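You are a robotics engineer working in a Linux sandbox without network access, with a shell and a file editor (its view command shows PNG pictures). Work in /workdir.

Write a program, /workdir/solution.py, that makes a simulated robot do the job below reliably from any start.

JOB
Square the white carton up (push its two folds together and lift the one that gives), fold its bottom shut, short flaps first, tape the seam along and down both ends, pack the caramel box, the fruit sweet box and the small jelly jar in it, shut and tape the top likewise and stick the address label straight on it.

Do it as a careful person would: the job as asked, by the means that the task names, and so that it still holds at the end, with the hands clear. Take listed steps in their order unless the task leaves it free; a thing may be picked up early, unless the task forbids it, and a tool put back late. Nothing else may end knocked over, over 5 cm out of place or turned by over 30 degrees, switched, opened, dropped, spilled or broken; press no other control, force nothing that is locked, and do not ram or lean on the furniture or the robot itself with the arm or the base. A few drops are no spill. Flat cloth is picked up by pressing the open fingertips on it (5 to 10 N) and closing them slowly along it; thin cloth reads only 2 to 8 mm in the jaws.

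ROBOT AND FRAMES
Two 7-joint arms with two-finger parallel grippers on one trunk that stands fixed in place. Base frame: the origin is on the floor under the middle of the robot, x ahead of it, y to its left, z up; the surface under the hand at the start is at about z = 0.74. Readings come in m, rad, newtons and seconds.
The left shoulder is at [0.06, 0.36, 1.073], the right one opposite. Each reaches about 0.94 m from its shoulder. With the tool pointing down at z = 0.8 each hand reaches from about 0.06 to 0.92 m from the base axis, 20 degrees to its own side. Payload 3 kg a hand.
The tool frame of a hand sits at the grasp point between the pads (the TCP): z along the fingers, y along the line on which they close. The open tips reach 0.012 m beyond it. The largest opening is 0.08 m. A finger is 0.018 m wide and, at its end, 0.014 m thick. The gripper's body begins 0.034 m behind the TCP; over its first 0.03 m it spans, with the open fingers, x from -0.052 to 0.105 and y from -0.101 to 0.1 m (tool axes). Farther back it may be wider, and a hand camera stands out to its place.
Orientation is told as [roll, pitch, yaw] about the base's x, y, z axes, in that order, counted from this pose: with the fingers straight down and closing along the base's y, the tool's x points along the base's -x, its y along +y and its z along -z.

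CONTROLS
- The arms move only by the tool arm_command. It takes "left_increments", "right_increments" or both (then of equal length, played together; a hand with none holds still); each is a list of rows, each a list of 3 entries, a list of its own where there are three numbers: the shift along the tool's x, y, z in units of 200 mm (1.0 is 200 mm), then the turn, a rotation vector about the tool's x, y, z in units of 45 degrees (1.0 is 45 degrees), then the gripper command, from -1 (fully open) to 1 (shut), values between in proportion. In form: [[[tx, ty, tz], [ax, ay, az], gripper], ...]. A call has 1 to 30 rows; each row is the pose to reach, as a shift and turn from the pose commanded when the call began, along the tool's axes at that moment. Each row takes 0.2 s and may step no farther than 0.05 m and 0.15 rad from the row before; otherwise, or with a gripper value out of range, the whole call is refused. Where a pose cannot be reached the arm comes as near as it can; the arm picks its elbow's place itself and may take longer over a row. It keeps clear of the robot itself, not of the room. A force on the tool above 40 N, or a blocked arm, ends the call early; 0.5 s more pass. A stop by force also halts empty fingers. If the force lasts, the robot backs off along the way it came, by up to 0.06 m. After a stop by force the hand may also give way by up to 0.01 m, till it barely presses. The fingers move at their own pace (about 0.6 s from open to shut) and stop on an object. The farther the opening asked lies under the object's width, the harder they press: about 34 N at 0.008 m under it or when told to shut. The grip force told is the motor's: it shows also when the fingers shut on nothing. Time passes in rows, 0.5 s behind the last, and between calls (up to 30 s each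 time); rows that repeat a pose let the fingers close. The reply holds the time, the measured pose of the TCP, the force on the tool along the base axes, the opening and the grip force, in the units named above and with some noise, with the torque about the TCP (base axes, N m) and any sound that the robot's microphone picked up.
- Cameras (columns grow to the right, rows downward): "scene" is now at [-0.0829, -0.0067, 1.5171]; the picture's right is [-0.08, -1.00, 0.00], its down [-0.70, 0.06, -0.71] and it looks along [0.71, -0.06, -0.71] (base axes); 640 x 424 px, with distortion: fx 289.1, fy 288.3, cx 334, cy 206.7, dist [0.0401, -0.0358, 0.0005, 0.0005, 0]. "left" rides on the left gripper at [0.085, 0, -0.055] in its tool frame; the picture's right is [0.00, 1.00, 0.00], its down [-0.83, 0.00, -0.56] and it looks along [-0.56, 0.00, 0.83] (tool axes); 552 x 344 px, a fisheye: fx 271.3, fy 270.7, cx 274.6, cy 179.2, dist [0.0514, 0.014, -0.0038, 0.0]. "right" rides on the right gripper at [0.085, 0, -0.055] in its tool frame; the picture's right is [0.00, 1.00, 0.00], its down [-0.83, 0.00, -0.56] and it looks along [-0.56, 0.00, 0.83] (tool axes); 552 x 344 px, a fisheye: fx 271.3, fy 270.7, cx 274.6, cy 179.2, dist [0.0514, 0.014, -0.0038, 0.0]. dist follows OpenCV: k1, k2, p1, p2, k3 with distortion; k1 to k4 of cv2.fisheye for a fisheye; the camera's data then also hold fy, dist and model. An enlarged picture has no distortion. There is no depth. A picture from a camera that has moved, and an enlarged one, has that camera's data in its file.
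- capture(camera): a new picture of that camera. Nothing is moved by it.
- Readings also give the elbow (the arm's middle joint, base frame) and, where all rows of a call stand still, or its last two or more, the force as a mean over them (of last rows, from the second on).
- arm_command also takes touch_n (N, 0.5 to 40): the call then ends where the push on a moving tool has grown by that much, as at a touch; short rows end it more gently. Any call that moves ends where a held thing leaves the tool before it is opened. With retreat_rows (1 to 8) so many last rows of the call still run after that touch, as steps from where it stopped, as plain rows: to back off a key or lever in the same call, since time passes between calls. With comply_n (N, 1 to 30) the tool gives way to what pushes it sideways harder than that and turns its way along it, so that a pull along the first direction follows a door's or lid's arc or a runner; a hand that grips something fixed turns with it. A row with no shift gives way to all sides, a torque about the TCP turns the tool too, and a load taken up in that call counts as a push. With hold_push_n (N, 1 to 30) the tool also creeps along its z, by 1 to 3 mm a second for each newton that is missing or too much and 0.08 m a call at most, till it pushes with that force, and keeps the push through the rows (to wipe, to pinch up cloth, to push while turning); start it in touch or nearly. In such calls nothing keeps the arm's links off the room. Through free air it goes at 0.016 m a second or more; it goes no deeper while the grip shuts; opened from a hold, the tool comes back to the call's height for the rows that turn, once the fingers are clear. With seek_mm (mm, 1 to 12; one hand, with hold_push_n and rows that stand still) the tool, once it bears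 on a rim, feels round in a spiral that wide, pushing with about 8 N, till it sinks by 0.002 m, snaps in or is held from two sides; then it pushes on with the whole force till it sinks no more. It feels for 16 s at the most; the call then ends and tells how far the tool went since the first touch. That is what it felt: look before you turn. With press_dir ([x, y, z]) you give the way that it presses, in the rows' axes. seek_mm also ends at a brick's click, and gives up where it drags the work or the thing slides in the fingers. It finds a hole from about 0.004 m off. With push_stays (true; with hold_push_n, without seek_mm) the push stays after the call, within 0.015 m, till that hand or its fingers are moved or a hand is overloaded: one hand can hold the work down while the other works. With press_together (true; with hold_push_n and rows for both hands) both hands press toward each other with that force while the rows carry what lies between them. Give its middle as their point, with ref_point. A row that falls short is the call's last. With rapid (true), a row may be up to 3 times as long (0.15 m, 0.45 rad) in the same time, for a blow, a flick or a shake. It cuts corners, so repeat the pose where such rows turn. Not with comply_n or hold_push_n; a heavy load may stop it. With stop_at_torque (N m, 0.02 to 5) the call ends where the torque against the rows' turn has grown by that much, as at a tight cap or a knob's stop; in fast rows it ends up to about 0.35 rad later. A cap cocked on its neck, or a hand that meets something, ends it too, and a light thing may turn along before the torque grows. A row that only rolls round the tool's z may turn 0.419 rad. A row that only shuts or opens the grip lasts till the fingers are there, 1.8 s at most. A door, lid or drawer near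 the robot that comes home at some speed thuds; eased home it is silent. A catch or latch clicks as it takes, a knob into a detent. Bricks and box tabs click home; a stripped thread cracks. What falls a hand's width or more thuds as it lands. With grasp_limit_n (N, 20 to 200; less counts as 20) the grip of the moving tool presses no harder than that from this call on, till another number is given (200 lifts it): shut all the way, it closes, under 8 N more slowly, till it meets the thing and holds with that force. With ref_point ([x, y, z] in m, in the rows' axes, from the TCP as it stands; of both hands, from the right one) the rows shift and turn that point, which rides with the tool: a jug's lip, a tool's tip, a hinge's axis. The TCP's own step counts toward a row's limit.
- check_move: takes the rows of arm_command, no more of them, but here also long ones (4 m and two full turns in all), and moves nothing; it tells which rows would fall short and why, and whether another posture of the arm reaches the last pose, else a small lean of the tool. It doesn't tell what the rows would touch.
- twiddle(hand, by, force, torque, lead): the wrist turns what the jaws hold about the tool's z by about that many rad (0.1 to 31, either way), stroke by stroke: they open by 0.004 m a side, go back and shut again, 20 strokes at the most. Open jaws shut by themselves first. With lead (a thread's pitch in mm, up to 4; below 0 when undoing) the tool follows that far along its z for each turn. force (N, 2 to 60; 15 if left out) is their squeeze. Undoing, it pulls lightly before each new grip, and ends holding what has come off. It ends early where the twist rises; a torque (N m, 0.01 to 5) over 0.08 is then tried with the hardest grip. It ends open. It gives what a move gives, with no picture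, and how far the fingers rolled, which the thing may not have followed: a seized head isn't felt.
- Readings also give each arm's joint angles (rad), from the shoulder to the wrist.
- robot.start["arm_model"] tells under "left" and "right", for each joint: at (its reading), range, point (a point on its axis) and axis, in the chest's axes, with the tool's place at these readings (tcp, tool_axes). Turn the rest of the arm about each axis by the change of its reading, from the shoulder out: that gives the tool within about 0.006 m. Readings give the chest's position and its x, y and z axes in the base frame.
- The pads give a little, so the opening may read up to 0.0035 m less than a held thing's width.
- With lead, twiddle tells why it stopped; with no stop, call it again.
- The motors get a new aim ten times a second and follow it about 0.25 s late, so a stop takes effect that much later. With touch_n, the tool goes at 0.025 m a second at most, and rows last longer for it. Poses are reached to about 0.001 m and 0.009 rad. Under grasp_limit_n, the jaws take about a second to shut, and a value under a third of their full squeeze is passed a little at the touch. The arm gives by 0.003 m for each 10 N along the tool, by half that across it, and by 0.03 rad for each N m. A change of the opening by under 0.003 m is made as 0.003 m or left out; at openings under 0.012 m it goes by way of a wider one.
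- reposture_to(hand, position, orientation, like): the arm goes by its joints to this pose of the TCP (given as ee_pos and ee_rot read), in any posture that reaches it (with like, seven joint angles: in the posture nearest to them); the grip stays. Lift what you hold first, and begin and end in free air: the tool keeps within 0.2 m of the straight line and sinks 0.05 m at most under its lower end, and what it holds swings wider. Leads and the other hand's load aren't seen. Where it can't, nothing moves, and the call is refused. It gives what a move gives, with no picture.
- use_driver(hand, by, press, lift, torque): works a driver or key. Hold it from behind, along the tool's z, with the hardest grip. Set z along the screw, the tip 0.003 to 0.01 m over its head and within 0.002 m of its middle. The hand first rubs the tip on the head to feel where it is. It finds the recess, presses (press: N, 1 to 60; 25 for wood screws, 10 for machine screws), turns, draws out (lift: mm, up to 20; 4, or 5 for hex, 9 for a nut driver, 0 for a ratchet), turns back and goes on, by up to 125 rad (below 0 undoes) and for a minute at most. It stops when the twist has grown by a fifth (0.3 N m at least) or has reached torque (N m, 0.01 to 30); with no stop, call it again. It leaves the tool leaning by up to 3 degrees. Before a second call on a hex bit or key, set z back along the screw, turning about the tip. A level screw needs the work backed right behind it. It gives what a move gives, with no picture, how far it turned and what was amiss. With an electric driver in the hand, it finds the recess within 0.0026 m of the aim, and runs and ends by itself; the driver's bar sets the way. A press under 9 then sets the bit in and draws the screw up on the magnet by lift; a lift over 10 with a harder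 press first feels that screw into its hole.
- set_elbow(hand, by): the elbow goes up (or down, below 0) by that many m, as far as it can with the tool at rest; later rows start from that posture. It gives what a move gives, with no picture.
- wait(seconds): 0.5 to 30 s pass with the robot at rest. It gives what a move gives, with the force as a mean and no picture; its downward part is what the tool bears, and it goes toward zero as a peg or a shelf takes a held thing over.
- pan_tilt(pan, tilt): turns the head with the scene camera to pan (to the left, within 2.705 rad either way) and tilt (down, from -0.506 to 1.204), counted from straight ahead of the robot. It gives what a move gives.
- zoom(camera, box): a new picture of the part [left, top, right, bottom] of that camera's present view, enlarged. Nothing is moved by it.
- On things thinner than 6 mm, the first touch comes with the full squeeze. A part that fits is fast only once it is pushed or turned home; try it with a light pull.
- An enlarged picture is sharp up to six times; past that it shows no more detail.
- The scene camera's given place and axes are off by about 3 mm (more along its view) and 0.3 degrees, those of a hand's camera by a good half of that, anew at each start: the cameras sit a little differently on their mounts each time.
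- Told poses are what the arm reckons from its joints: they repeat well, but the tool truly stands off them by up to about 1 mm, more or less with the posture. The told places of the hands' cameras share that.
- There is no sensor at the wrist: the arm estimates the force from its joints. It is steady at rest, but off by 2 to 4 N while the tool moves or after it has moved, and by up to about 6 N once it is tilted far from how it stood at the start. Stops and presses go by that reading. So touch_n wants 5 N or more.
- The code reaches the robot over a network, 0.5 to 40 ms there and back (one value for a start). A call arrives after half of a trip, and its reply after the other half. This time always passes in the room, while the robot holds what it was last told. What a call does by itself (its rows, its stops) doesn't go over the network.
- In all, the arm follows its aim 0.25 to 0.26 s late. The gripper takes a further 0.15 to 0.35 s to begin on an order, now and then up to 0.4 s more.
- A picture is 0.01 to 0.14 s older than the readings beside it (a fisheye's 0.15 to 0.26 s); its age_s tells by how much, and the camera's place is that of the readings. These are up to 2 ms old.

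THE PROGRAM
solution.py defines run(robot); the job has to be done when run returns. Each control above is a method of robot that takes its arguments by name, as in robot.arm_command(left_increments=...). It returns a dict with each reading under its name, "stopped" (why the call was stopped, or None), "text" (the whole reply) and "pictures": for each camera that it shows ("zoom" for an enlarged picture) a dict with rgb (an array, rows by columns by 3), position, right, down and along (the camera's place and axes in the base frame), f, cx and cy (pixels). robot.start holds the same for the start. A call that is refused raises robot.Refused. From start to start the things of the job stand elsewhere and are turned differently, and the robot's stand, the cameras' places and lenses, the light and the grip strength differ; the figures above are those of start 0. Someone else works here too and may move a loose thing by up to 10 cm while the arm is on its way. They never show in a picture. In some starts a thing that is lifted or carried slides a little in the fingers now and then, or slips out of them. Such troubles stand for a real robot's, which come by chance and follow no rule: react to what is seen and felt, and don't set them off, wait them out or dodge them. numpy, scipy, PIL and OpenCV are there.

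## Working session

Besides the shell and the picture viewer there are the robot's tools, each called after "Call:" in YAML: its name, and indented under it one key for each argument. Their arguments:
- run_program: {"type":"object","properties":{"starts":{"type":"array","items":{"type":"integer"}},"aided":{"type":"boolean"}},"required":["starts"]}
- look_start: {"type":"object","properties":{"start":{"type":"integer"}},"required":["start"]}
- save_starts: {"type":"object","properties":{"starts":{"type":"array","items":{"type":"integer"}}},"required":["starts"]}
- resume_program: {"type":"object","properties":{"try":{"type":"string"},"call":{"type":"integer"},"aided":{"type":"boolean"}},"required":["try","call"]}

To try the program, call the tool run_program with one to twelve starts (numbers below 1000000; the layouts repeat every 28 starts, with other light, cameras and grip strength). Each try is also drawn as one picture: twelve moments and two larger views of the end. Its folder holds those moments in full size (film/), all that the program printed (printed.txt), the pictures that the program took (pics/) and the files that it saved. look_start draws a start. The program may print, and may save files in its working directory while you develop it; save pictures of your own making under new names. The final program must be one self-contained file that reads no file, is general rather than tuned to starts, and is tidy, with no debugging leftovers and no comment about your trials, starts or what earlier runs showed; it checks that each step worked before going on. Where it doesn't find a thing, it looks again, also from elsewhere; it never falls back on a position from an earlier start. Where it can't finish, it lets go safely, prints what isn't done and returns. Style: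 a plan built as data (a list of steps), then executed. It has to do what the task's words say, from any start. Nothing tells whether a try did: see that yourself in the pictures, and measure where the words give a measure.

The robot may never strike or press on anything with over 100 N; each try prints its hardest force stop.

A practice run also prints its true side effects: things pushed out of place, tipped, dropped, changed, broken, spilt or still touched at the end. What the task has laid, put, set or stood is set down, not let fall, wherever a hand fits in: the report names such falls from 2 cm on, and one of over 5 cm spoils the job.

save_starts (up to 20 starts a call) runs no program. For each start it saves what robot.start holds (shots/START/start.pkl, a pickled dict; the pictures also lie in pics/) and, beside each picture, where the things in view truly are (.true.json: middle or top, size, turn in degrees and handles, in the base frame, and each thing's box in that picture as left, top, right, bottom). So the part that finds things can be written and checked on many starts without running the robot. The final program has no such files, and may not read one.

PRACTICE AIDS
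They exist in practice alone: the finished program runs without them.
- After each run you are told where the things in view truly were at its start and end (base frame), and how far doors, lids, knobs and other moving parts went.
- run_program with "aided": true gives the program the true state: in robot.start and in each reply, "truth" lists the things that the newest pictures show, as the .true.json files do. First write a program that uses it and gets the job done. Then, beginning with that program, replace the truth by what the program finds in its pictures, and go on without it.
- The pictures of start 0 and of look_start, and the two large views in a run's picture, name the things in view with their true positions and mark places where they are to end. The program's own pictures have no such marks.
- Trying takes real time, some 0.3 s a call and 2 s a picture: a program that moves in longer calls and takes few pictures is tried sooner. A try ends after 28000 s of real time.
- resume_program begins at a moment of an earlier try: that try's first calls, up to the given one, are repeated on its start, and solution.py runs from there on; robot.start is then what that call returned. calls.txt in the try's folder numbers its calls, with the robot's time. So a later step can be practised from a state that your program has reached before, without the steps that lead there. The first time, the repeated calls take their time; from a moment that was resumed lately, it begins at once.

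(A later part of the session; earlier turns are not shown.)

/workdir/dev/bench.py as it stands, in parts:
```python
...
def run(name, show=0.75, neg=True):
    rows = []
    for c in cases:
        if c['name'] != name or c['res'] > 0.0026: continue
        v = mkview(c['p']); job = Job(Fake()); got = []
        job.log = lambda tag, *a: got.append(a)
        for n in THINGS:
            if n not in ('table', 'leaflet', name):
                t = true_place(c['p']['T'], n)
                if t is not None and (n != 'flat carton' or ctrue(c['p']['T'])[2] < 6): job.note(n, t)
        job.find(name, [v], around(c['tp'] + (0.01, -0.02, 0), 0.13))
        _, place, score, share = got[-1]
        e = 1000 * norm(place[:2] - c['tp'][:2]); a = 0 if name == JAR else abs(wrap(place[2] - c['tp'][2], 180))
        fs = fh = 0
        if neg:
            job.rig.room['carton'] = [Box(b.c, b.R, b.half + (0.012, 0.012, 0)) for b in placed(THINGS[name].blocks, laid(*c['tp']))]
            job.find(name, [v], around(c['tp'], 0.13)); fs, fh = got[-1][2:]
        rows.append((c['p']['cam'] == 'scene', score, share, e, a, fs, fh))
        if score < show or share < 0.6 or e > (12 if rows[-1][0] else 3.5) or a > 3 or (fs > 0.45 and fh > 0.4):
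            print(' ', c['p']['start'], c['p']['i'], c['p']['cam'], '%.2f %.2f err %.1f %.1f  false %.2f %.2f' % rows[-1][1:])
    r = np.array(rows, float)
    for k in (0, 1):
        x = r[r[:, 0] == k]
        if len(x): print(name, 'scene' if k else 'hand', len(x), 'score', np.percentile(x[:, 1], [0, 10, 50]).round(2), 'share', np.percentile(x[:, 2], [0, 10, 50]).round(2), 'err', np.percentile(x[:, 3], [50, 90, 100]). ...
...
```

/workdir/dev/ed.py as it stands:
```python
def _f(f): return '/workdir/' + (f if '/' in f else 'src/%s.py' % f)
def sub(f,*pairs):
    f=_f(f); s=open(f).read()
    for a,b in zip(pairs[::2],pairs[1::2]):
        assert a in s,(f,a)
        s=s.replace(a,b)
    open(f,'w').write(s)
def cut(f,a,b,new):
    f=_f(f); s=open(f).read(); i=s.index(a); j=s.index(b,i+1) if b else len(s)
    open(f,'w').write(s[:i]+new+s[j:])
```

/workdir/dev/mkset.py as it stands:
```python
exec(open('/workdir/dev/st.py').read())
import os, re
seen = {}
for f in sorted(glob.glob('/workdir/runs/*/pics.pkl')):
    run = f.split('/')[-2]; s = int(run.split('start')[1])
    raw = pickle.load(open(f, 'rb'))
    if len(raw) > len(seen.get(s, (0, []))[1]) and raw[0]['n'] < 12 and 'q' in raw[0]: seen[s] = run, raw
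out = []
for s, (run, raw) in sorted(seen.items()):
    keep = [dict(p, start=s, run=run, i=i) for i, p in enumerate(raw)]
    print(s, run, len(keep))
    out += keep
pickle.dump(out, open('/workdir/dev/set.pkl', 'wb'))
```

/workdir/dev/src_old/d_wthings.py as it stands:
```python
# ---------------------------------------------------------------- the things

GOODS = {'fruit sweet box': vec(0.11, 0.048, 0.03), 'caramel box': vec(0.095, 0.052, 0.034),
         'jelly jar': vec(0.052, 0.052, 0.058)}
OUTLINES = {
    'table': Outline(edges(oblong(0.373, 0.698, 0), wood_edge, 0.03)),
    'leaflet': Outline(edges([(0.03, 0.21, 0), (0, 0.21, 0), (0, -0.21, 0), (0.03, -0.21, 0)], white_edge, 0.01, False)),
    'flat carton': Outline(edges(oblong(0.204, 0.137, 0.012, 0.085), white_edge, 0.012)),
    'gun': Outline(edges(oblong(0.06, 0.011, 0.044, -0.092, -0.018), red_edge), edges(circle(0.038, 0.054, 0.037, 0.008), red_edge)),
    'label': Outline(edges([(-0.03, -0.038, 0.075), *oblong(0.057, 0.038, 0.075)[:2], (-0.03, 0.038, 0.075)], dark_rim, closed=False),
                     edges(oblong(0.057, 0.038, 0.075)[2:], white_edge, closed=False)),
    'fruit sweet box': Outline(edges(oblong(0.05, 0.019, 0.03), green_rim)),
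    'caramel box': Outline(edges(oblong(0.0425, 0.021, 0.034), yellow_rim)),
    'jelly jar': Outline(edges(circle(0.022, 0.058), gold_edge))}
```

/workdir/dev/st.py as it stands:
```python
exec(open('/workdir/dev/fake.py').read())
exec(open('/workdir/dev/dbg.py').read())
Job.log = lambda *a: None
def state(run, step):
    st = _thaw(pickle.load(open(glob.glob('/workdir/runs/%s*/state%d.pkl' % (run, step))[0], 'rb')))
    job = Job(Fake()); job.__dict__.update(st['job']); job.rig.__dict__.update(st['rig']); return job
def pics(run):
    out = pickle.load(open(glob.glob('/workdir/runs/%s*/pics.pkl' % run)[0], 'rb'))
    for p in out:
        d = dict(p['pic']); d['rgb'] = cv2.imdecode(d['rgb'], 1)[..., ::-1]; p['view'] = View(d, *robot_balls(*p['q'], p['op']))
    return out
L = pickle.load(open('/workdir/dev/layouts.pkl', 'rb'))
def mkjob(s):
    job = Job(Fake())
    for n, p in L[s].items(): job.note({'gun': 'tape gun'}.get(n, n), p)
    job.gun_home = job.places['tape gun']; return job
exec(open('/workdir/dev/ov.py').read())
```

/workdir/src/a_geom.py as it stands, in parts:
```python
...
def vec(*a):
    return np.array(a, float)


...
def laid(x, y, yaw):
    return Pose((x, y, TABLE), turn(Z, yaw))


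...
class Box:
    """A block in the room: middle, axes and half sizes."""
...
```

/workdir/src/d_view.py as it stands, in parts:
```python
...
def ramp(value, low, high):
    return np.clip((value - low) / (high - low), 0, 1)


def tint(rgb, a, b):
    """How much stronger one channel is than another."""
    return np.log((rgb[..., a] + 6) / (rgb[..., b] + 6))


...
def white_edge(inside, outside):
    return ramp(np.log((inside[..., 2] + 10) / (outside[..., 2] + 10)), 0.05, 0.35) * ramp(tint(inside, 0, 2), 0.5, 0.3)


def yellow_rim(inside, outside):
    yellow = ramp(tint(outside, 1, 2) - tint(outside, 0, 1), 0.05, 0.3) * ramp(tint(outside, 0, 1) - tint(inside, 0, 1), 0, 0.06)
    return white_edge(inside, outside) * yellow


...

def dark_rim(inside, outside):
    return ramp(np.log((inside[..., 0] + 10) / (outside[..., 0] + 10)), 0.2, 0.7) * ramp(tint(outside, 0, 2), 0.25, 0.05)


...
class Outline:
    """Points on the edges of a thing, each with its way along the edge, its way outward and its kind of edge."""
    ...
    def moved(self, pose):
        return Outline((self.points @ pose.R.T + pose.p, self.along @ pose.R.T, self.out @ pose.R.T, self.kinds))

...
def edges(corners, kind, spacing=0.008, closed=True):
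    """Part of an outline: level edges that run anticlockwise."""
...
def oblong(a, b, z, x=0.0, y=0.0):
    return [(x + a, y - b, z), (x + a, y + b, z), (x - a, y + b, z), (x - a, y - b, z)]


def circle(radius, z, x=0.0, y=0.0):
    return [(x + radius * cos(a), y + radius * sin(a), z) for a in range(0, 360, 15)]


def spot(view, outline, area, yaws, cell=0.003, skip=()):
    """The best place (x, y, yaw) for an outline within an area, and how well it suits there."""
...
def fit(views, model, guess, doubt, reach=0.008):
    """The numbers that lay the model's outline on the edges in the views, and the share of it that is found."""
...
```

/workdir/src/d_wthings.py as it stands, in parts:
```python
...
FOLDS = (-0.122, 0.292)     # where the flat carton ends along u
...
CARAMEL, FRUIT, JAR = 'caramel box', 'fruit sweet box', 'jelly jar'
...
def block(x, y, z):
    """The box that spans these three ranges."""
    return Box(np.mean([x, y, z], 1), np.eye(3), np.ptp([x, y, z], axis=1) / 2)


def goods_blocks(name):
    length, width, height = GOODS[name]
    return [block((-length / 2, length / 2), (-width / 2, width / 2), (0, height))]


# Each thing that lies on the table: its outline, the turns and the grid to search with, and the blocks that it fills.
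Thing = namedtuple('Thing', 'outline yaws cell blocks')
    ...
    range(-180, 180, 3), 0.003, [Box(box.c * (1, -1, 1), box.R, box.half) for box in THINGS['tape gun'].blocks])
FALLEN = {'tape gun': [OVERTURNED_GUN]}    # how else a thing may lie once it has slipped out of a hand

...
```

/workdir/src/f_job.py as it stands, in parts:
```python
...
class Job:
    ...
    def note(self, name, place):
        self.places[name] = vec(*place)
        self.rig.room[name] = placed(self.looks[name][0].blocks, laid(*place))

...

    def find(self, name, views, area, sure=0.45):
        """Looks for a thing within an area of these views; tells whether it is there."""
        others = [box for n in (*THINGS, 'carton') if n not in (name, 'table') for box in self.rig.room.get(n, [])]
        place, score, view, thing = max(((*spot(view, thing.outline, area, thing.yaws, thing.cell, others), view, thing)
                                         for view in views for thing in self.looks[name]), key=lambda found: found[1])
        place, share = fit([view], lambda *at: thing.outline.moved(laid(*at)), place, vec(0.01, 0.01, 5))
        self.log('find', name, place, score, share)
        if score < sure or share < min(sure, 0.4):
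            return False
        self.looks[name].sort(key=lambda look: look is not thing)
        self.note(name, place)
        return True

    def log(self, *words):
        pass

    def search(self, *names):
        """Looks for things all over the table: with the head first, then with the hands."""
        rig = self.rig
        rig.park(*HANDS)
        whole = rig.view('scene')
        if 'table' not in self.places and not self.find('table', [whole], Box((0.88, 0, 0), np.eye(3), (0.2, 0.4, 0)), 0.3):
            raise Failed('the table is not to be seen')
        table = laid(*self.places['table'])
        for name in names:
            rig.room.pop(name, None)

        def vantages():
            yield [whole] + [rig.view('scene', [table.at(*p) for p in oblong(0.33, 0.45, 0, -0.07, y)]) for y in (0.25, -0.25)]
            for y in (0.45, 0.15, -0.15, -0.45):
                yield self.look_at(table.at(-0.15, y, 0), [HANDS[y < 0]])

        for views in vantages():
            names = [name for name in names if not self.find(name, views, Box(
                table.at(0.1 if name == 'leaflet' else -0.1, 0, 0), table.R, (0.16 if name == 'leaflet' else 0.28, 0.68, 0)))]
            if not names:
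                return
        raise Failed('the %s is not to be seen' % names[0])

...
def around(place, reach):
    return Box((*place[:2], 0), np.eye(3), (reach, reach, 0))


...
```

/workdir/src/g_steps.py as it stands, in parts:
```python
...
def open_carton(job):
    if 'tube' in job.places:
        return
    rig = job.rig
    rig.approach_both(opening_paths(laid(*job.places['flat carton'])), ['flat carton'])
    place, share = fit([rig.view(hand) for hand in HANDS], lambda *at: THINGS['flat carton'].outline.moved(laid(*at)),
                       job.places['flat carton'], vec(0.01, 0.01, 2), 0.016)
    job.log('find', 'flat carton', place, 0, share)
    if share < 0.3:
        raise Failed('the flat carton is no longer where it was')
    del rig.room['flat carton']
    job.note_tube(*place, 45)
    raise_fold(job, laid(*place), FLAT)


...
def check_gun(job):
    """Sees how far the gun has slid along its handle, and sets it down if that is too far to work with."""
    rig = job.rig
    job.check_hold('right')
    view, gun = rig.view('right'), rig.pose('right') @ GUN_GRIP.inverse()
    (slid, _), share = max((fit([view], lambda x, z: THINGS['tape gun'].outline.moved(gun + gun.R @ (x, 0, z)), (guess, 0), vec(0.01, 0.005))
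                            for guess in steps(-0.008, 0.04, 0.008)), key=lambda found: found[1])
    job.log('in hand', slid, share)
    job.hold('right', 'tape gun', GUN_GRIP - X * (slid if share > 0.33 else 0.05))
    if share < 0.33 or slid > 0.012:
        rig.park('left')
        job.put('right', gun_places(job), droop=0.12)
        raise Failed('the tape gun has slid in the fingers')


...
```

```bash
cd /workdir && export OMP_NUM_THREADS=1 && cat > /tmp/e.py <<'EOF'
exec(open('/workdir/dev/ed.py').read())
cut('d_view', 'def yellow_rim', 'def dark_rim', '''def yellower(inside, outside):
    return tint(outside, 1, 2) - tint(outside, 0, 1) - tint(inside, 1, 2) + tint(inside, 0, 1)


def greener(inside, outside):
    return tint(outside, 1, 0) - tint(inside, 1, 0)


def yellow_glare(inside, outside):
    return white_edge(inside, outside) * ramp(greener(inside, outside), 0.05, 0.01)


def yellow_rim(inside, outside):
    return yellow_glare(inside, outside) * ramp(yellower(inside, outside), 0.03, 0.2)


def green_glare(inside, outside):
    return white_edge(inside, outside) * np.maximum(ramp(yellower(inside, outside), 0.25, 0.1), ramp(greener(inside, outside), 0, 0.08))


def green_rim(inside, outside):
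    return white_edge(inside, outside) * ramp(greener(inside, outside), -0.02, 0.08)


''')
import re
s = open('/workdir/src/d_wthings.py').read()
a = s.index('# Each thing that lies'); b = s.index('FALLEN =')
new = '''# Each thing that lies on the table: the outlines that it may show, how much of one has to be seen,
# the turns and the grid to search with, and the blocks that it fills.
Thing = namedtuple('Thing', 'outlines sure yaws cell blocks')
GUN_OUTLINE = Outline(edges(oblong(0.06, 0.011, 0.044, -0.092, -0.018), red_edge), edges(circle(0.038, 0.054, 0.037, 0.008), red_edge))
FLAT_OUTLINE = Outline(edges([(0.2875, -0.139, 0.0135), (0.2875, 0.139, 0.0135), (0.05, 0.139, 0.012), (-0.119, 0.139, 0.0035),
                              (-0.119, -0.139, 0.0035), (0.05, -0.139, 0.012)], white_edge, 0.012))
THINGS = {
    'table': Thing(
        [Outline(edges(oblong(0.373, 0.698, 0), wood_edge, 0.03))], 0.3, range(-25, 26), 0.008,
        [block((-0.378, 0.4), (-0.7, 0.7), (-0.7, 0)), block((0.19, 0.4), (-0.7, 0.7), (0, 0.34)),
         block((0.4, 1), (-2, 2), (-0.7, 2)), block((-2, 1), (-2, -0.98), (-0.7, 2))]),
    'leaflet': Thing(
        [Outline(edges([(0.03, 0.21, 0), (0, 0.21, 0), (0, -0.21, 0), (0.03, -0.21, 0)], white_edge, 0.01, False))],
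        0.4, range(-44, 45, 2), 0.005, [block((0.033 * i, 0.2), (-0.21, 0.21), (0, 0.067 * (i + 1))) for i in range(4)]),
    'flat carton': Thing([FLAT_OUTLINE], 0.4, range(-140, -39, 2), 0.006, [block(FOLDS, (-0.139, 0.139), (0, 0.014))]),
    'tape gun': Thing(
        [GUN_OUTLINE], 0.4, range(-180, 180, 3), 0.003,
        [block((-0.154, -0.017), (-0.031, -0.005), (0, 0.048)), block((-0.017, 0.091), (-0.05, 0.063), (0, 0.058)),
         block((0.091, 0.154), (-0.063, -0.01), (0, 0.058))]),
    'label': Thing(
        [Outline(edges([(-0.03, -0.038, 0.075), *oblong(0.057, 0.038, 0.075)[:2], (-0.03, 0.038, 0.075)], dark_rim, closed=False),
                 edges(oblong(0.057, 0.038, 0.075)[2:], white_edge, closed=False))],
        0.4, range(-76, 77, 4), 0.003,
        [block((-0.034, 0.086), (-0.061, 0.061), (0, 0.076)), block((-0.057, 0), (-0.038, 0.038), (0.07, 0.076))]),
    FRUIT: Thing(
        [Outline(edges(oblong(0.05, 0.019, 0.03), green_rim)), Outline(edges(oblong(0.055, 0.024, 0.03), green_glare))],
        0.5, range(0, 180, 5), 0.003, goods_blocks(FRUIT)),
    CARAMEL: Thing(
        [Outline(edges(oblong(0.0425, 0.021, 0.034), yellow_rim)), Outline(edges(oblong(0.0475, 0.026, 0.034), yellow_glare))],
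        0.5, range(0, 180, 5), 0.003, goods_blocks(CARAMEL)),
    JAR: Thing([Outline(edges(circle(0.022, 0.058), gold_edge))], 0.7, [0], 0.003, goods_blocks(JAR))}
OVERTURNED_GUN = Thing(
    [Outline(edges(oblong(0.052, 0.011, 0.036, -0.1, 0.018), red_edge, 0.016),
             edges(circle(0.038, 0.053, 0.037, -0.006)[14:23], red_edge, 0.005, False),
             edges([(-0.045, -0.022, 0.05), (0.062, -0.023, 0.058), (0.143, 0.052, 0.06), (-0.046, 0.041, 0.045)], grey_edge))],
    0.4, range(-180, 180, 3), 0.003, [Box(box.c * (1, -1, 1), box.R, box.half) for box in THINGS['tape gun'].blocks])
'''
open('/workdir/src/d_wthings.py', 'w').write(s[:a] + new + s[b:])
cut('f_job', '    def find(self', '    def log(self', '''    def find(self, name, views, area):
        """Looks for a thing within an area of these views; tells whether it is there."""
        others = [box for n in (*THINGS, 'carton') if n not in (name, 'table') for box in self.rig.room.get(n, [])]
        found = []
        for thing, view in product(self.looks[name], views):
            for outline in thing.outlines:
                place, score = spot(view, outline, area, thing.yaws, thing.cell, others)
                found.append((score, *fit([view], lambda *at: outline.moved(laid(*at)), place, vec(0.01, 0.01, 5)), thing))
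        score, place, share, thing = max(found, key=lambda entry: entry[0] + 0.5 * entry[2])
        self.log('find', name, place, score, share)
        if min(score - 0.04, share) < thing.sure:
            return False
        self.looks[name].sort(key=lambda look: look is not thing)
        self.note(name, place)
        return True

''')
sub('f_job', "(0.2, 0.4, 0)), 0.3):", "(0.2, 0.4, 0))):")
sub('g_steps', "THINGS['flat carton'].outline", "FLAT_OUTLINE", "THINGS['tape gun'].outline", "GUN_OUTLINE")
EOF
python3 /tmp/e.py; grep -n "\.find(" src/*.py | cut -c1-200; time python3 dev/bench.py c f
```

```text
src/f_job.py:67:        if 'table' not in self.places and not self.find('table', [whole], Box((0.88, 0, 0), np.eye(3), (0.2, 0.4, 0))):
src/f_job.py:79:            names = [name for name in names if not self.find(name, views, Box(
src/f_job.py:90:            self.find(name, self.look_at(laid(*self.places[name]).p, HANDS), around(self.places[name], 0.22))
src/f_job.py:108:            if not self.find(name, [self.rig.view(hand)], around(expected, 0.13)):
src/g_steps.py:685:    if rig.width('right') < 0.0003 and job.find('label', [rig.view('right')], around(job.places['label'], 0.02), 0.6):
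  0 1 scene 0.87 0.91 err 7.4 0.4  false 0.66 0.75
  1 1 scene 0.80 0.62 err 10.7 1.2  false 0.65 0.72
  1 43 left 0.95 0.97 err 2.8 0.0  false 0.60 0.53
  2 1 scene 0.84 0.72 err 14.6 2.5  false 0.64 0.69
  2 44 left 0.93 1.00 err 1.8 0.3  false 0.49 0.56
  3 1 scene 0.82 0.97 err 2.7 0.2  false 0.62 0.78
  4 1 scene 0.98 0.97 err 19.3 0.0  false 0.57 0.42
  5 1 scene 0.85 1.00 err 4.0 0.3  false 0.70 0.78
  8 1 scene 0.85 0.94 err 5.1 0.9  false 0.48 0.67
  9 1 scene 0.90 0.84 err 6.0 0.1  false 0.59 0.64
  10 1 scene 0.89 0.84 err 11.8 0.4  false 0.56 0.69
  10 47 left 0.73 0.59 err 5.5 0.5  false 0.50 0.67
  11 1 scene 0.81 0.84 err 3.2 0.4  false 0.64 0.69
  11 37 left 0.92 0.94 err 2.4 0.2  false 0.54 0.53
  12 1 scene 0.79 0.92 err 5.2 0.1  false 0.62 0.50
  12 4 scene 0.79 1.00 err 5.3 0.2  false 0.62 0.58
  12 7 scene 0.79 0.97 err 5.2 0.1  false 0.62 0.53
  19 47 left 0.89 0.91 err 3.5 0.2  false 0.55 0.53
  20 1 scene 0.75 0.89 err 7.3 1.5  false 0.67 0.72
  20 36 left 0.97 1.00 err 1.6 0.4  false 0.54 0.56
  33 1 scene 0.80 0.94 err 6.4 0.1  false 0.60 0.83
  34 1 scene 0.82 0.81 err 14.1 1.1  false 0.46 0.44
  37 1 scene 0.79 0.84 err 3.7 0.3  false 0.68 0.72
  37 49 left 0.95 1.00 err 3.7 0.5  false 0.52 0.58
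  40 1 scene 0.82 0.94 err 8.9 0.2  false 0.55 0.69
  41 1 scene 0.84 0.92 err 11.1 0.8  false 0.60 0.53
  41 41 left 0.92 1.00 err 1.6 0.1  false 0.60 0.61
  41 42 left 0.83 0.94 err 1.4 0.2  false 0.53 0.58
  42 42 left 0.98 1.00 err 1.0 0.1  false 0.49 0.53
  42 43 left 0.96 1.00 err 1.0 0.2  false 0.47 0.47
  44 1 scene 0.90 0.88 err 7.6 1.7  false 0.46 0.69
  44 37 left 0.85 0.88 err 0.4 0.3  false 0.57 0.56
  45 45 left 0.98 1.00 err 4.5 0.2  false 0.54 0.42
  46 1 scene 0.79 0.97 err 4.8 0.4  false 0.67 0.69
  49 1 scene 0.84 0.94 err 7.0 0.5  false 0.63 0.69
  49 46 left 0.97 1.00 err 2.9 0.4  false 0.52 0.56
  50 1 scene 0.77 0.86 err 3.9 0.1  false 0.58 0.72
  50 42 left 0.82 0.72 err 2.9 0.3  false 0.51 0.53
  50 45 scene 1.00 1.00 err 4.6 0.5  false 0.53 0.50
  51 1 scene 0.95 1.00 err 1.3 0.1  false 0.48 0.44
  51 39 left 0.93 1.00 err 1.6 0.3  false 0.58 0.58
  52 1 scene 0.66 1.00 err 10.2 0.5  false 0.64 0.69
  52 43 left 0.72 0.86 err 0.6 0.2  false 0.59 0.61
  52 45 scene 0.97 1.00 err 11.6 0.2  false 0.70 0.58
  52 47 left 0.67 0.83 err 1.3 0.1  false 0.59 0.64
  52 49 scene 0.97 1.00 err 11.6 0.1  false 0.70 0.61
  52 55 left 0.68 0.83 err 0.6 0.1  false 0.58 0.64
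  52 57 scene 0.97 1.00 err 11.7 0.0  false 0.70 0.64
  52 59 left 0.70 0.86 err 1.4 0.1  false 0.59 0.58
  52 61 scene 0.96 1.00 err 11.8 0.1  false 0.69 0.61
  52 63 left 0.70 0.86 err 1.5 0.1  false 0.57 0.58
  52 65 scene 0.97 1.00 err 11.9 0.1  false 0.70 0.64
  52 67 left 0.72 0.92 err 1.7 0.2  false 0.57 0.64
  52 69 scene 0.97 1.00 err 11.6 0.1  false 0.69 0.61
  52 71 left 0.71 0.86 err 1.2 0.1  false 0.57 0.61
  52 73 scene 0.97 1.00 err 11.8 0.1  false 0.69 0.64
  52 75 left 0.67 0.89 err 0.5 0.1  false 0.58 0.58
  52 77 scene 0.97 1.00 err 11.7 0.0  false 0.70 0.64
  52 79 left 0.67 0.81 err 1.3 0.1  false 0.58 0.64
  52 81 scene 0.97 1.00 err 11.8 0.0  false 0.70 0.58
  53 1 scene 0.86 1.00 err 8.9 0.3  false 0.57 0.50
  53 39 left 0.94 1.00 err 2.7 0.1  false 0.51 0.56
  54 1 scene 0.85 0.81 err 0.7 0.9  false 0.76 0.75
  54 48 left 0.93 1.00 err 2.1 0.5  false 0.58 0.58
  55 1 scene 0.88 1.00 err 4.8 0.4  false 0.62 0.69
  56 1 scene 0.90 0.97 err 3.6 0.3  false 0.69 0.72
  56 40 left 0.68 0.94 err 0.5 0.0  false 0.54 0.58
  56 42 scene 0.94 1.00 err 4.8 0.2  false 0.58 0.58
  56 48 left 0.68 0.92 err 0.1 0.2  false 0.60 0.58
  56 50 scene 0.93 1.00 err 4.3 0.1  false 0.58 0.61
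  56 56 left 0.68 0.97 err 0.4 0.1  false 0.58 0.58
  56 58 scene 0.93 1.00 err 4.4 0.2  false 0.57 0.61
  57 1 scene 0.88 0.81 err 8.5 0.4  false 0.63 0.72
  57 47 left 0.93 1.00 err 2.4 0.2  false 0.60 0.53
  58 1 scene 0.85 0.88 err 10.5 0.5  false 0.63 0.72
  58 46 left 0.93 1.00 err 4.8 0.2  false 0.59 0.56
  59 1 scene 0.72 0.94 err 5.9 0.5  false 0.67 0.75
  60 1 scene 0.95 1.00 err 3.5 0.8  false 0.54 0.50
  61 1 scene 0.87 0.92 err 6.1 0.8  false 0.75 0.83
  61 46 left 0.84 0.72 err 1.9 0.4  false 0.46 0.48
  61 48 scene 0.99 0.91 err 8.1 0.6  false 0.52 0.53
  61 50 left 0.91 0.78 err 1.4 0.5  false 0.47 0.63
  64 1 scene 0.80 0.97 err 3.4 0.6  false 0.55 0.69
  64 40 left 0.99 1.00 err 2.8 0.0  false 0.61 0.53
  64 41 left 0.86 0.97 err 3.7 0.6  false 0.50 0.61
  64 42 left 0.98 1.00 err 2.4 0.6  false 0.54 0.50
caramel box hand 50 score [0.67 0.68 0.93] share [0.59 0.8  0.99] err [1.6 3.5 5.5] false [0.54 0.59 0.61] [0.56 0.64 0.67]
caramel box scene 55 score [0.66 0.78 0.86] share [0.62 0.81 0.97] err [ 6.5 11.8 19.3] false [0.62 0.7  0.76] [0.64 0.75 0.83]
  1 1 scene 0.92 0.65 err 6.9 0.4  false 0.54 0.50
  1 47 left 0.89 1.00 err 2.1 0.0  false 0.52 0.55
  2 1 scene 1.00 1.00 err 13.2 0.3  false 0.52 0.45
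  2 48 left 0.99 1.00 err 2.1 0.1  false 0.45 0.50
  4 1 scene 0.98 0.85 err 14.2 2.3  false 0.19 0.20
  5 1 scene 0.98 1.00 err 4.5 0.0  false 0.58 0.45
  8 1 scene 0.85 0.70 err 4.4 1.2  false 0.45 0.50
  9 1 scene 0.97 0.68 err 12.5 1.7  false 0.44 0.38
  10 1 scene 0.93 0.79 err 11.8 1.0  false 0.52 0.50
  10 51 left 0.93 0.85 err 4.2 0.3  false 0.45 0.72
  11 1 scene 0.88 0.68 err 6.0 0.2  false 0.49 0.45
  12 1 scene 0.87 0.68 err 7.5 1.0  false 0.50 0.47
  12 4 scene 0.87 0.75 err 7.2 0.0  false 0.51 0.68
  12 7 scene 0.80 0.91 err 4.3 0.4  false 0.52 0.65
  20 1 scene 0.95 0.88 err 7.2 0.5  false 0.56 0.55
  20 40 left 0.99 1.00 err 1.7 0.3  false 0.52 0.53
  23 1 scene 0.95 0.95 err 7.4 1.1  false 0.47 0.42
  34 1 scene 0.81 0.94 err 15.7 0.4  false 0.56 0.57
  37 53 left 0.92 1.00 err 3.1 0.5  false 0.54 0.57
  40 1 scene 0.59 0.88 err 11.3 0.4  false 0.46 0.42
  41 48 left 1.00 1.00 err 1.2 0.2  false 0.49 0.50
  44 41 left 0.97 1.00 err 1.0 0.4  false 0.52 0.53
  45 49 left 1.00 1.00 err 3.8 0.1  false 0.58 0.70
  46 1 scene 0.80 0.80 err 6.4 1.2  false 0.55 0.45
  46 56 left 0.95 1.00 err 1.7 0.4  false 0.60 0.72
  49 1 scene 0.80 0.62 err 6.2 0.0  false 0.52 0.50
  50 1 scene 0.86 1.00 err 6.3 0.4  false 0.51 0.53
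  50 2 scene 0.99 0.85 err 5.5 0.7  false 0.52 0.53
  50 51 left 1.00 1.00 err 2.7 0.6  false 0.57 0.70
  51 1 scene 0.92 0.85 err 2.5 1.0  false 0.50 0.53
  51 43 left 0.94 1.00 err 0.8 0.2  false 0.54 0.60
  52 1 scene 0.94 0.88 err 10.9 0.1  false 0.60 0.50
  53 1 scene 0.96 0.97 err 9.2 1.0  false 0.52 0.47
  54 1 scene 0.83 1.00 err 1.8 0.2  false 0.61 0.60
  54 52 left 0.97 1.00 err 1.5 0.5  false 0.60 0.54
  55 1 scene 0.88 0.75 err 5.9 0.3  false 0.56 0.62
  57 1 scene 0.95 0.65 err 4.7 0.2  false 0.53 0.53
  57 51 left 0.94 1.00 err 1.7 0.5  false 0.54 0.60
  58 50 left 1.00 1.00 err 3.9 0.3  false 0.51 0.62
  60 1 scene 0.75 0.82 err 3.9 0.2  false 0.52 0.45
  60 44 left 0.97 1.00 err 0.5 0.2  false 0.53 0.57
  61 1 scene 0.77 0.75 err 0.7 0.8  false 0.67 0.53
  61 54 left 1.00 1.00 err 1.1 0.4  false 0.46 0.45
  64 1 scene 0.97 1.00 err 3.0 1.5  false 0.47 0.57
  64 46 left 0.97 1.00 err 2.1 0.1  false 0.56 0.57
fruit sweet box hand 27 score [0.88 0.93 0.97] share [0.85 1.   1.  ] err [1.7 3.4 4.2] false [0.49 0.57 0.6 ] [0.57 0.7  0.72]
fruit sweet box scene 42 score [0.59 0.8  0.92] share [0.62 0.68 0.85] err [ 6.5 11.8 15.7] false [0.51 0.56 0.67] [0.49 0.57 0.68]
real	0m29.561s
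user	0m29.465s
sys	0m0.052s
```

```bash
cd /workdir && export OMP_NUM_THREADS=1 && cat > /tmp/e.py <<'EOF'
exec(open('/workdir/dev/ed.py').read())
cut('d_view', 'def yellow_glare', 'def dark_rim', '''def glare_edge(inside, outside):
    return ramp(np.log((inside.mean(-1) + 10) / (outside.mean(-1) + 10)), 0.03, 0.18) * ramp(inside.mean(-1), 190, 220)


def yellow_rim(inside, outside):
    return white_edge(inside, outside) * ramp(greener(inside, outside), 0.05, 0.01) * ramp(yellower(inside, outside), 0.03, 0.2)


def yellow_glare(inside, outside):
    return glare_edge(inside, outside) * ramp(greener(inside, outside), 0.05, 0.01)


def green_rim(inside, outside):
    return white_edge(inside, outside) * ramp(greener(inside, outside), -0.02, 0.08)


def green_glare(inside, outside):
    return glare_edge(inside, outside) * np.maximum(ramp(yellower(inside, outside), 0.25, 0.1), ramp(greener(inside, outside), 0, 0.08))


''')
s = open('/workdir/dev/bench.py').read()
s = s.replace("(fs > 0.45 and fh > 0.4)", "fs + fh / 2 > score + share / 2 - 0.35").replace("e > (12 if rows[-1][0] else 3.5)", "e > (16 if rows[-1][0] else 5)")
open('/workdir/dev/bench.py', 'w').write(s)
EOF
python3 /tmp/e.py;  time python3 dev/bench.py c f
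```

```text
  4 1 scene 0.98 0.97 err 19.3 0.0  false 0.27 0.31
  10 47 left 0.73 0.59 err 5.5 0.5  false 0.05 0.29
  12 1 scene 0.81 0.59 err 5.4 3.2  false 0.07 0.25
  12 7 scene 0.80 0.72 err 7.2 3.3  false 0.07 0.12
  41 1 scene 0.53 0.89 err 11.3 0.0  false 0.15 0.12
  59 1 scene 0.82 0.53 err 6.2 0.5  false 0.13 0.09
caramel box hand 50 score [0.73 0.89 0.95] share [0.59 0.94 1.  ] err [1.6 3.5 5.5] false [0.16 0.37 0.49] [0.33 0.47 0.61]
caramel box scene 55 score [0.53 0.78 0.89] share [0.53 0.72 0.94] err [ 6.6 11.8 19.3] false [0.15 0.33 0.5 ] [0.28 0.49 0.64]
  8 1 scene 0.58 0.78 err 5.5 0.8  false 0.14 0.30
  11 1 scene 0.59 0.74 err 3.6 0.0  false 0.10 0.33
  19 1 scene 0.61 0.80 err 7.3 1.5  false 0.06 0.06
  40 1 scene 0.57 0.88 err 11.5 0.2  false 0.43 0.60
fruit sweet box hand 27 score [0.74 0.93 0.96] share [0.85 1.   1.  ] err [1.7 3.9 4.3] false [0.08 0.18 0.22] [0.12 0.25 0.42]
fruit sweet box scene 42 score [0.57 0.68 0.83] share [0.62 0.71 0.9 ] err [ 6.4 12.1 15.7] false [0.09 0.27 0.43] [0.29 0.6  0.72]
real	0m32.740s
user	0m32.525s
sys	0m0.105s
```

```bash
cd /workdir && export OMP_NUM_THREADS=1 && time python3 dev/bench.py g l k | tail -60; sed -n 672,695p src/g_steps.py; grep -h "find table\|find leaflet" runs/*/log.txt | awk '{print $2, $(NF-1), $NF}' | sort -u | sort -k1,1 -k2,2n | awk '{c[$1]++; if (c[$1]<=5) print}'; grep -h "find table\|find leaflet" runs/*/log.txt | awk '{print $2, $(NF-1), $NF}' | sort -u | sort -k1,1 -k3,3n | awk '{c[$1]++; if (c[$1]<=5) print}'
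```

```text
  0 2 scene 0.84 0.67 err 7.0 6.2  false 0.00 0.00
  5 2 scene 0.86 0.63 err 4.5 3.0  false 0.00 0.00
  5 9 right 0.64 0.84 err 0.5 0.8  false 0.02 0.02
  7 2 scene 0.82 0.58 err 3.0 5.1  false 0.02 0.20
  10 2 scene 0.93 0.87 err 16.7 0.6  false 0.07 0.50
  15 2 scene 0.80 0.63 err 7.3 4.0  false 0.02 0.13
  15 67 scene 0.74 0.62 err 1.0 11.4  false 0.04 0.25
  15 68 scene 0.72 0.65 err 1.1 11.3  false 0.03 0.22
  20 2 scene 0.78 0.70 err 9.4 6.5  false 0.03 0.08
  33 10 right 0.60 0.73 err 2.0 0.3  false 0.01 0.00
  33 88 right 0.62 0.74 err 3.3 0.6  false 0.00 0.02
  40 10 right 0.60 0.79 err 2.6 0.5  false 0.00 0.00
  52 2 scene 0.84 0.63 err 9.3 4.5  false 0.00 0.10
  54 7 right 0.61 0.74 err 0.4 1.2  false 0.00 0.00
  54 86 right 0.65 0.81 err 0.7 0.8  false 0.04 0.08
  56 2 scene 0.85 0.55 err 8.9 4.5  false 0.02 0.03
  61 8 right 0.64 0.76 err 1.6 0.0  false 0.00 0.00
  61 9 right 0.58 0.84 err 2.1 0.3  false 0.00 0.00
tape gun hand 116 score [0.58 0.73 0.87] share [0.7  0.85 0.95] err [1.9 3.5 4.8] false [0.   0.05 0.15] [0.02 0.18 0.32]
tape gun scene 36 score [0.72 0.79 0.86] share [0.55 0.63 0.7 ] err [ 7.4 10.3 16.7] false [0.01 0.04 0.07] [0.09 0.2  0.5 ]
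  11 78 right 0.63 0.97 err 3.3 0.5  false 0.11 0.30
  49 84 right 0.98 1.00 err 5.1 0.8  false 0.18 0.24
label hand 27 score [0.63 0.87 0.93] share [0.92 0.95 1.  ] err [1.8 3.8 5.1] false [0.12 0.21 0.24] [0.12 0.3  0.42]
label scene 41 score [0.75 0.85 0.99] share [0.79 1.   1.  ] err [ 6.2 10.4 15. ] false [0.22 0.24 0.24] [0.33 0.52 0.81]
  4 2 scene 0.99 0.54 err 14.9 0.4  false 0.09 0.22
flat carton hand 3 score [0.82 0.82 0.84] share [0.73 0.75 0.81] err [3.  4.  4.2] false [0.07 0.12 0.13] [0.08 0.24 0.29]
flat carton scene 73 score [0.79 0.83 0.97] share [0.54 0.7  0.79] err [ 6.2 11.3 14.9] false [0.18 0.33 0.41] [0.25 0.39 0.52]
    rig = job.rig
    rig.park('left')
    styles = [style for style in PINCHES if any(way.cost < 1.5 for way in rig.ways('right', label_paths(job.carton, style), ['carton']))]
    index, (over, before, pinch, lifted, away) = job.reach_for('right', 'label', lambda label: [pinch_path(label, style) for style in styles], 0.2)
    job.pinch = styles[index]
    job.log('benches', job.pinch)
    rig.move('right', over, before)
    rig.move('right', pinch, step=0.004, touch_n=8)
    rig.move('right', rig.pose('right') + (lifted.p - pinch.p), step=0.004)
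    rig.jaws('right', 0, grasp_limit_n=200)
    job.log('pinched', rig.width('right'), job.labellog())
    rig.move('right', away.jaws(0), step=0.005)
    job.log('drawn', rig.width('right'), job.labellog())
    if rig.width('right') < 0.0003 and job.find('label', [rig.view('right')], around(job.places['label'], 0.02), 0.6):
        raise Failed('the label is still on its feeder')
    rig.load['right'] = [(x, 0, z, 0.03) for x in (-0.015, 0.015) for z in (0.035, 0.08)]


def stick_label(job):
    rig = job.rig
    job.sight(['left'])
    rig.park('left')
    paths = label_paths(job.carton, job.pinch)
    index = rig.approach('right', paths, ['carton'])
leaflet 0.91 0.88
leaflet 0.91 0.90
leaflet 0.95 0.98
leaflet 0.98 0.94
leaflet 0.99 0.92
table 0.66 0.75
table 0.72 0.74
table 0.73 0.75
table 0.74 0.81
table 0.75 0.62
leaflet 0.91 0.88
leaflet 0.91 0.90
leaflet 0.99 0.92
leaflet 1.00 0.92
leaflet 0.98 0.94
table 0.86 0.60
table 0.75 0.62
table 0.75 0.65
table 0.82 0.65
table 0.82 0.66
real	0m53.819s
user	0m53.094s
sys	0m0.569s
```

```bash
cd /workdir && export OMP_NUM_THREADS=1 && cat > /tmp/e.py <<'EOF'
exec(open('/workdir/dev/ed.py').read())
sub('g_steps', "around(job.places['label'], 0.02), 0.6)", "around(job.places['label'], 0.02))")
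sub('f_job', "min(score - 0.04, share)", "min(score, share)")
sub('d_wthings', "0.4, range(-76, 77, 4)", "0.55, range(-76, 77, 4)", "0.4, range(-44, 45, 2)", "0.45, range(-44, 45, 2)", "[FLAT_OUTLINE], 0.4,", "[FLAT_OUTLINE], 0.45,")
EOF
python3 /tmp/e.py; grep -h -A1 "drawn" runs/08*/log.txt | grep "find label" | head -8; sed -n 1,285p src/g_steps.py
```

```text
# ---------------------------------------------------------------- the steps

SETTING_TIME = 20    # seconds for which a crease is held so that it springs back less
FIRM = 14    # the downward push, in N, that keeps the lying carton from sliding while it is bent


# Where the flat carton is clear of the gun, where it is opened and where it then stands;
# where the gun lay, where it can be gripped, where it waits and whether that is elsewhere; balls that fill the room for the work.
Layout = namedtuple('Layout', 'clear flat bench home berth parking aside needed')


def footprint(place, x, y):
    """Points just over the table that fill these ranges."""
    return plane(placed([block(x, y, (0.01, 0.01))], laid(*place))[0], 0.02).reshape(-1, 3)


def survey(job):
    job.search(*list(THINGS)[1:])


def gun_blocks(place):
    return placed(THINGS['tape gun'].blocks, laid(*place))


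def gun_fits(rig, place, margin=0.014, play=0.0):
    """Whether the gun can lie at this place with so much play, and with a margin for the hand round its handle."""
    pose, grip = laid(*place), laid(*place) @ GUN_GRIP
    balls = np.vstack([[(*GUN_GRIP.at(*ball[:3]), ball[3] + margin) for ball in HAND_BALLS], GUN_BALLS + vec(0, 0, 0, play)])
    return ((rig.gaps(pose.all(balls), ['table', 'tape gun']) > balls[:, 3]).all()
            and (distance(rig.room['table'], pose.all(GUN_BALLS) - Z * 0.2) < -0.04).all()
            and bool(rig.imagine(['tape gun'], carried(GUN_BALLS, GUN_GRIP)).ways('right', [[above(grip), grip, grip + 0.01 * X]], ['arm', 'table'])))


def gun_lands(rig, place):
    """Whether the gun can be laid down at this place when it hangs by the end of its handle."""
    paths = [landing_path(laid(*place), camera) for camera in (1, -1)] if gun_fits(rig, place, 0.03, 0.03) else []
    return bool(paths) and all(rig.hand_gap('right', path, ['table', 'tape gun']) > 0.015 and rig.ways('right', [path], ['arm', 'table', 'tape gun'])
                               for path in paths)


def gun_berth(rig, near, reach=0.1, yaws=(0,), fits=gun_fits):
    """The nearest place at which the gun fits."""
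    for shift in sorted(product(steps(-reach, reach, 0.01), steps(-reach, reach, 0.01), yaws), key=lambda shift: norm(shift / vec(1, 1, 150))):
        if fits(rig, near + shift):
            return near + shift
    raise Unreachable('there is no room to grip the tape gun')


def gun_places(job):
    """Where the gun may be set down: where it waits, or else near there."""
    return [job.layout.parking + shift for shift in sorted(product((0, 0.03, 0.06), (0, 0.03, 0.06), (0, -20)), key=norm)]


def swept(rig, **ways):
    """The balls that the arms sweep low over the table along these ways."""
    balls = np.vstack([np.c_[middles.reshape(-1, 3), np.tile(radii, len(middles))]
                       for hand, way in ways.items() for middles, radii in [rig.balls(hand, way.track, way.opening)]])
    return balls[balls[:, 2] - balls[:, 3] < TABLE + 0.08]


def rehearse(rig, place):
    """How awkward the work is with the carton at this place, and the room that the arms need before it is packed."""
    gun, stages = carried(GUN_BALLS, GUN_GRIP), []
    for height in (BOTTOM_UP, UPRIGHT):
        bare, half, shut = (Carton(place, height, *flaps) for flaps in ((0, 0), (90, 0), (90, 90)))
        legs = tape_legs(shut, GUN_GRIP)
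        if height == BOTTOM_UP:
            stages += [(shut, [], flip_paths(shut))]
        else:
            stages += [(bare, [], {'left': [packing_path(bare, name, BERTHS[name].grip)], 'right': [[rest('right')]]}) for name in GOODS]
        stages += [(shut, gun, {'left': [path[1:] for path in steady_paths(shut)], 'right': [sum(legs, [])]}),
                   (shut, gun, {'left': [straddle_path(shut)], 'right': [sum(legs[:3], [])]}),
                   (half, [], long_flap_paths(half)), (bare, [], short_flap_paths(bare))]
    cost, needed = 0, []
    for carton, load, paths in stages:
        trial = rig.imagine(['tape gun'] if load else [], load, carton=carton.blocks())
        pairs = trial.pairs(paths, ['carton'])
        if not pairs:
            return np.inf, None
        cost += pairs[0].cost
        if carton.height == BOTTOM_UP:
            needed.append(swept(trial, left=pairs[0].left, right=pairs[0].right))
    return cost, np.vstack(needed)


def cheapest(options):
    return min(options, key=lambda option: option[0], default=(np.inf, None, None))


def choose_bench(rig, table, berth):
    """The best of the likely places for the standing carton: how awkward it is, the room that it needs, and the place."""
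    benches = [vec(*table.at(depth - 0.373, y, 0)[:2], yaw)
               for depth, y, yaw in product((0.105, 0.125, 0.145), steps(-0.4, 0.4, 0.025), (-49, -53, -57, -61))]
    benches.sort(key=lambda place: norm((place - (0.57, 0.35 * place[0] - 0.165, -56)) / (0.08, 0.06, 8)))
    free = (place for place in benches if place[1] < min(0.12, 0.8 * place[0] - 0.37)
            and rig.gaps(footprint(place, (-0.13, 0.13), (-0.09, 0.09)), ['table']).min() > 0.04
            and ('tape gun' not in rig.room or gun_fits(rig.imagine(carton=Carton(place - 0.015 * Y, BOTTOM_UP).blocks()), berth)))
    rated, found = ((*rehearse(rig, place), place) for place in islice(free, 40)), []
    for option in (option for option in rated if option[0] < np.inf):
        found.append(option)
        if cheapest(found)[0] < 9.4 + 0.4 * len(found):
            break
    return cheapest(found)


def flat_area(place):
    return footprint(place, FOLDS, (-0.14, 0.14))


def flat_places(rig, table, lying):
    """Places to which the flat carton can be slid from where it lies, the nearest first."""
    places = [vec(*table.at(depth - 0.373, y, 0)[:2], lying[2] + swing)
              for depth, y, swing in product(steps(0.105, 0.245, 0.02), steps(-0.1, 0.36, 0.015), (0, -10, -20))]
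    least = min(0.012, rig.gaps(flat_area(lying), ['table']).min()) - 0.004
    for place in sorted([lying, *places], key=lambda place: norm((place - lying) / (1, 1, 100))):
        if all(rig.gaps(flat_area(passed), ['table']).min() > least for passed in np.linspace(place, lying, 10)):
            yield place


def choose_flat(rig, table, lying, bench):
    """The best of the near places for opening the carton: how awkward it is, the room that it needs, and the place."""
    def rated():
        free = (place for place in flat_places(rig, table, lying)
                if rig.hand_gap('right', opening_paths(laid(*place))['right'][0], ['table']) > 0.025)
        for place in islice(free, 0, None, 2):
            for pair in rig.pairs(opening_paths(laid(*place)))[:1]:
                for cost, hand, way in stand_up_ways(rig, laid(*place), 90, bench)[:1]:
                    yield (pair.cost + cost + 8 * norm((place - lying) / (1, 1, 100)),
                           np.vstack([swept(rig, left=pair.left), swept(rig, **{hand: way})]), place)

    return cheapest(islice(rated(), 6))


def lay_out(job, aside):
    """The places for the work, with the gun left near its own place or set aside, and how awkward they are."""
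    table, lying, home = laid(*job.places['table']), job.places['flat carton'], job.places['tape gun']
    rig = job.rig.imagine([*GOODS, 'flat carton', 'tape gun'])

    def with_gun(place):
        return rig.imagine(**{'tape gun': gun_blocks(place)})

    clear, berth = lying, gun_berth(rig, home)
    cost, needed, bench = choose_bench(rig if aside else with_gun(berth), table, berth)
    if bench is None:
        return np.inf, None
    parking = berth
    if aside:
        work = (placed([block((-0.2, 0.28), (-0.11, 0.11), (0, 0.3))], laid(*bench))
                + placed([block((-0.3, 0.3), (-0.05, 0.5), (0, 0.02))], laid(*home)))
        parking = gun_berth(rig.imagine(work=work), berth, 0.4, (0, 40, -40, 80))
        clear = next((place for place in flat_places(with_gun(home), table, lying)
                      if distance(gun_blocks(berth), flat_area(place)).min() > 0.025), lying)
    further, more, flat = choose_flat(with_gun(parking if aside else home), table, clear, bench)
    job.log('benches', round(cost, 1), round(further, 1))
    if flat is None:
        return np.inf, None
    points = np.vstack([*map(flat_area, (lying, (lying + flat) / 2, clear, flat)), footprint(bench, (-0.24, 0.2), (-0.12, 0.12))])
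    return cost + further + 2 * aside, Layout(clear, flat, bench, home, berth, parking, aside,
                                              np.vstack([needed, more, np.insert(points, 3, 0, axis=1)]))


def plan_places(job):
    options = [lay_out(job, False)]
    if options[0][0] > 16:
        options.append(lay_out(job, True))
    job.layout = cheapest(options)[1]
    if job.layout is None:
        raise Failed('there is no place where both arms can work on the carton')
    job.log('places', job.layoutlog())


def stand_up_ways(rig, flat, angle, bench):
    """The best way of each hand that can stand the carton up, the better one first."""
    return sorted((way.cost, hand, way) for hand in HANDS
                  for way in rig.ways(hand, stand_up_paths(flat, angle, bench, hand), ['arm', 'carton'], 0.1)[:1])


def lies_free(job, name, place, margin):
    """Whether one of the goods at this place is so far from the room needed for the work."""
    needed = job.layout.needed
    return (distance(placed(goods_blocks(name), laid(*place)), needed[:, :3]) > needed[:, 3] + margin).all()


def shift_goods(job, name, suits):
    """Moves one of the goods to a free spot that suits: if possible one from which it can be packed."""
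    rig, table, (length, width, _) = job.rig, laid(*job.places['table']), GOODS[name] / 2

    def remoteness(spot):
        beyond = norm(spot[:2] - (SHOULDER * FLIP['left'])[:2]) - (0.84 if name == JAR else 0.755)
        return (beyond > 0) * (1 + 10 * beyond + abs(spot[2]) / 45) + norm((spot - table.at(0 if name == JAR else -0.4, 0.8, 0))[:2])

    spots = [vec(*table.at(x, y, 0)[:2], heading(table.R[:, 0]) + yaw)
             for x, y, yaw in product(steps(-0.31, 0.1, 0.025), steps(0.1, 0.64, 0.025), (0, 45, -45, 90))]
    spots = list(islice((spot for spot in sorted(spots, key=remoteness) if suits(spot)
                         and rig.gaps(footprint(spot, (-length, length), (-width, width)), ['table', name]).min() > 0.05), 0, 60, 5))
    job.log('spots', name, len(spots), spots[:1])
    if not spots:
        raise Failed('there is no room to set the %s aside' % name)
    if 'left' not in job.held:
        slants = product((-22, 22, 45), [0]) if name == JAR else product((0, 22, -22, 45), (0, 12, -12))
        grips = [goods_grip(name, pitch, roll, offset, play)
                 for pitch, roll in sorted(slants, key=lambda s: abs(s[0]) + 4 * abs(s[1])) for play in (0.02, 0.01)
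                 for offset in ((0,) if name == JAR else (0, 0.025, -0.025))]
        job.take('left', name, grips, 0.02, (0,) if name == JAR else (0, 28, -28))
    job.put('left', [spot + (0, 0, spin) for spot in spots for spin in range(0, 360, LOADS[name].period)])


def packable(rig, name, place):
    """Whether one of the goods can be taken from this place with the grip that it is packed with."""
    grips = [laid(*(place + Z * spin)) @ BERTHS[name].grip for spin in range(0, 360, LOADS[name].period)]
    return bool(rig.ways('left', [[above(grip), grip, grip + 0.01 * X] for grip in grips], ['arm', name], 1))


def clear_goods(job):
    """Sets aside the goods that lie in the way or could not be packed from where they lie."""
    for name in (JAR, CARAMEL, FRUIT):
        later = job.rig.imagine(['flat carton'], carton=Carton(job.layout.bench, UPRIGHT).blocks())
        if not (name in later.room and lies_free(job, name, job.places[name], 0.02) and packable(later, name, job.places[name])):
            shift_goods(job, name, lambda spot: lies_free(job, name, spot, 0.03))


def slide_carton(job, goal=None):
    if 'tube' not in job.places:
        job.rig.park('right')
        job.slide('left', 'flat carton', job.layout.flat if goal is None else goal, (0.085, 0, 0.012), 7)


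def overbend(job, hand, hand_at):
    """Bends the lying carton on from square, lets the creases set, and eases it back.

    The hand runs ahead of the wall's arc, so that it drags the carton a little and cannot slide off its edge.
    """
    rig, angles = job.rig, steps(90, 134, 1.2)
    shift = rig.pose(hand).p - hand_at(90).p + 0.025 * unit(hand_at(91).p - hand_at(89).p)
    path = [hand_at(a) + shift for a in angles]
    job.log('alone')
    rig.move(hand, path[0], step=0.004)
    job.log('ahead')
    for _ in range(4):
        if angles[rig.progress(hand, path)] < 130:
            rig.play({hand: path[rig.progress(hand, path) + 1:]}, touch_n=12)
            job.log('bent', angles[rig.progress(hand, path)], (rig.pose(hand).p - path[rig.progress(hand, path)].p)[2])
    rig.robot.wait(seconds=SETTING_TIME)
    angle = angles[rig.progress(hand, path)]
    rig.play({hand: rig.fitted(hand, [hand_at(a) + shift + Z * 0.0002 * (angle - a) for a in steps(angle, 82, 1.2)], Z)})
    job.log('eased')
    job.rise(hand, 0.03)


def raise_fold(job, flat, angle):
    """Pushes the folds together and lifts the right one, from this angle of the short walls to far past square."""
    rig, u = job.rig, flat.R[:, 0]
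    rig.move_both({hand: paths[0][1] + Z * 0.002 for hand, paths in opening_paths(flat, angle).items()}, 0.005, touch_n=12)
    job.lower('left', backstop(flat, angle), 0.004, 6)
    rig.move('right', lifted_fold(flat, angle) + u * 0.012, step=0.004, touch_n=12)
    rig.move('right', lifted_fold(flat, angle) - u * 0.025, step=0.002, touch_n=8)
    flat = flat + u * ((rig.pose('left').at(-TIP_HALF, 0, TIP) - flat.p) @ u + LONG)

    def arc(first, last, size):
        return [lifted_fold(flat, max(a, angle)) for a in steps(first, last, size)]

    def check(at, least, most):
        job.log('arc', at, (rig.pose('right').p - lifted_fold(flat, max(at, angle)).p) @ flat.R)
        if not least < (lifted_fold(flat, max(at, angle)).p - rig.pose('right').p) @ u < most:
            raise Failed('the fold does not rise')

    for first, last in ((1, FLAT), (FLAT, 4), (4, 7), (7, 18)):
        if last >= angle:
            rig.press('right', arc(first, last, (last - first) / 8), -u, 19 + 3 * job.tries)
            check(last, -0.004, 0.025)
    rig.play({'right': [pose - u * 0.003 for pose in arc(19, 45, 1.6)]}, touch_n=12)
    check(45, -0.015, 0.015)
    job.note_tube(*place_of(flat), 90)
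    left = rig.pose('left')
    rig.move('left', left.turned(backstop(flat, 90).R @ left.R.T, left.at(TIP_HALF, 0, TIP)) + Z * 0.001)
    rig.play({'right': arc(46, 78, 1.6)})
    rig.press('right', arc(78, 87, 0.5), -Z, FIRM)
    job.log('arc', 87, (rig.pose('right').p - lifted_fold(flat, 87).p) @ flat.R)
    left = rig.pose('left')
    rig.move('left', *(left - u * out + Z * up for out, up in ((0.006, 0), (0.013, 0), (0.03, 0.002), (0.07, 0.1), (0.2, 0.15))))
    overbend(job, 'right', lambda a: lifted_fold(flat, a))


def open_carton(job):
    if 'tube' in job.places:
```

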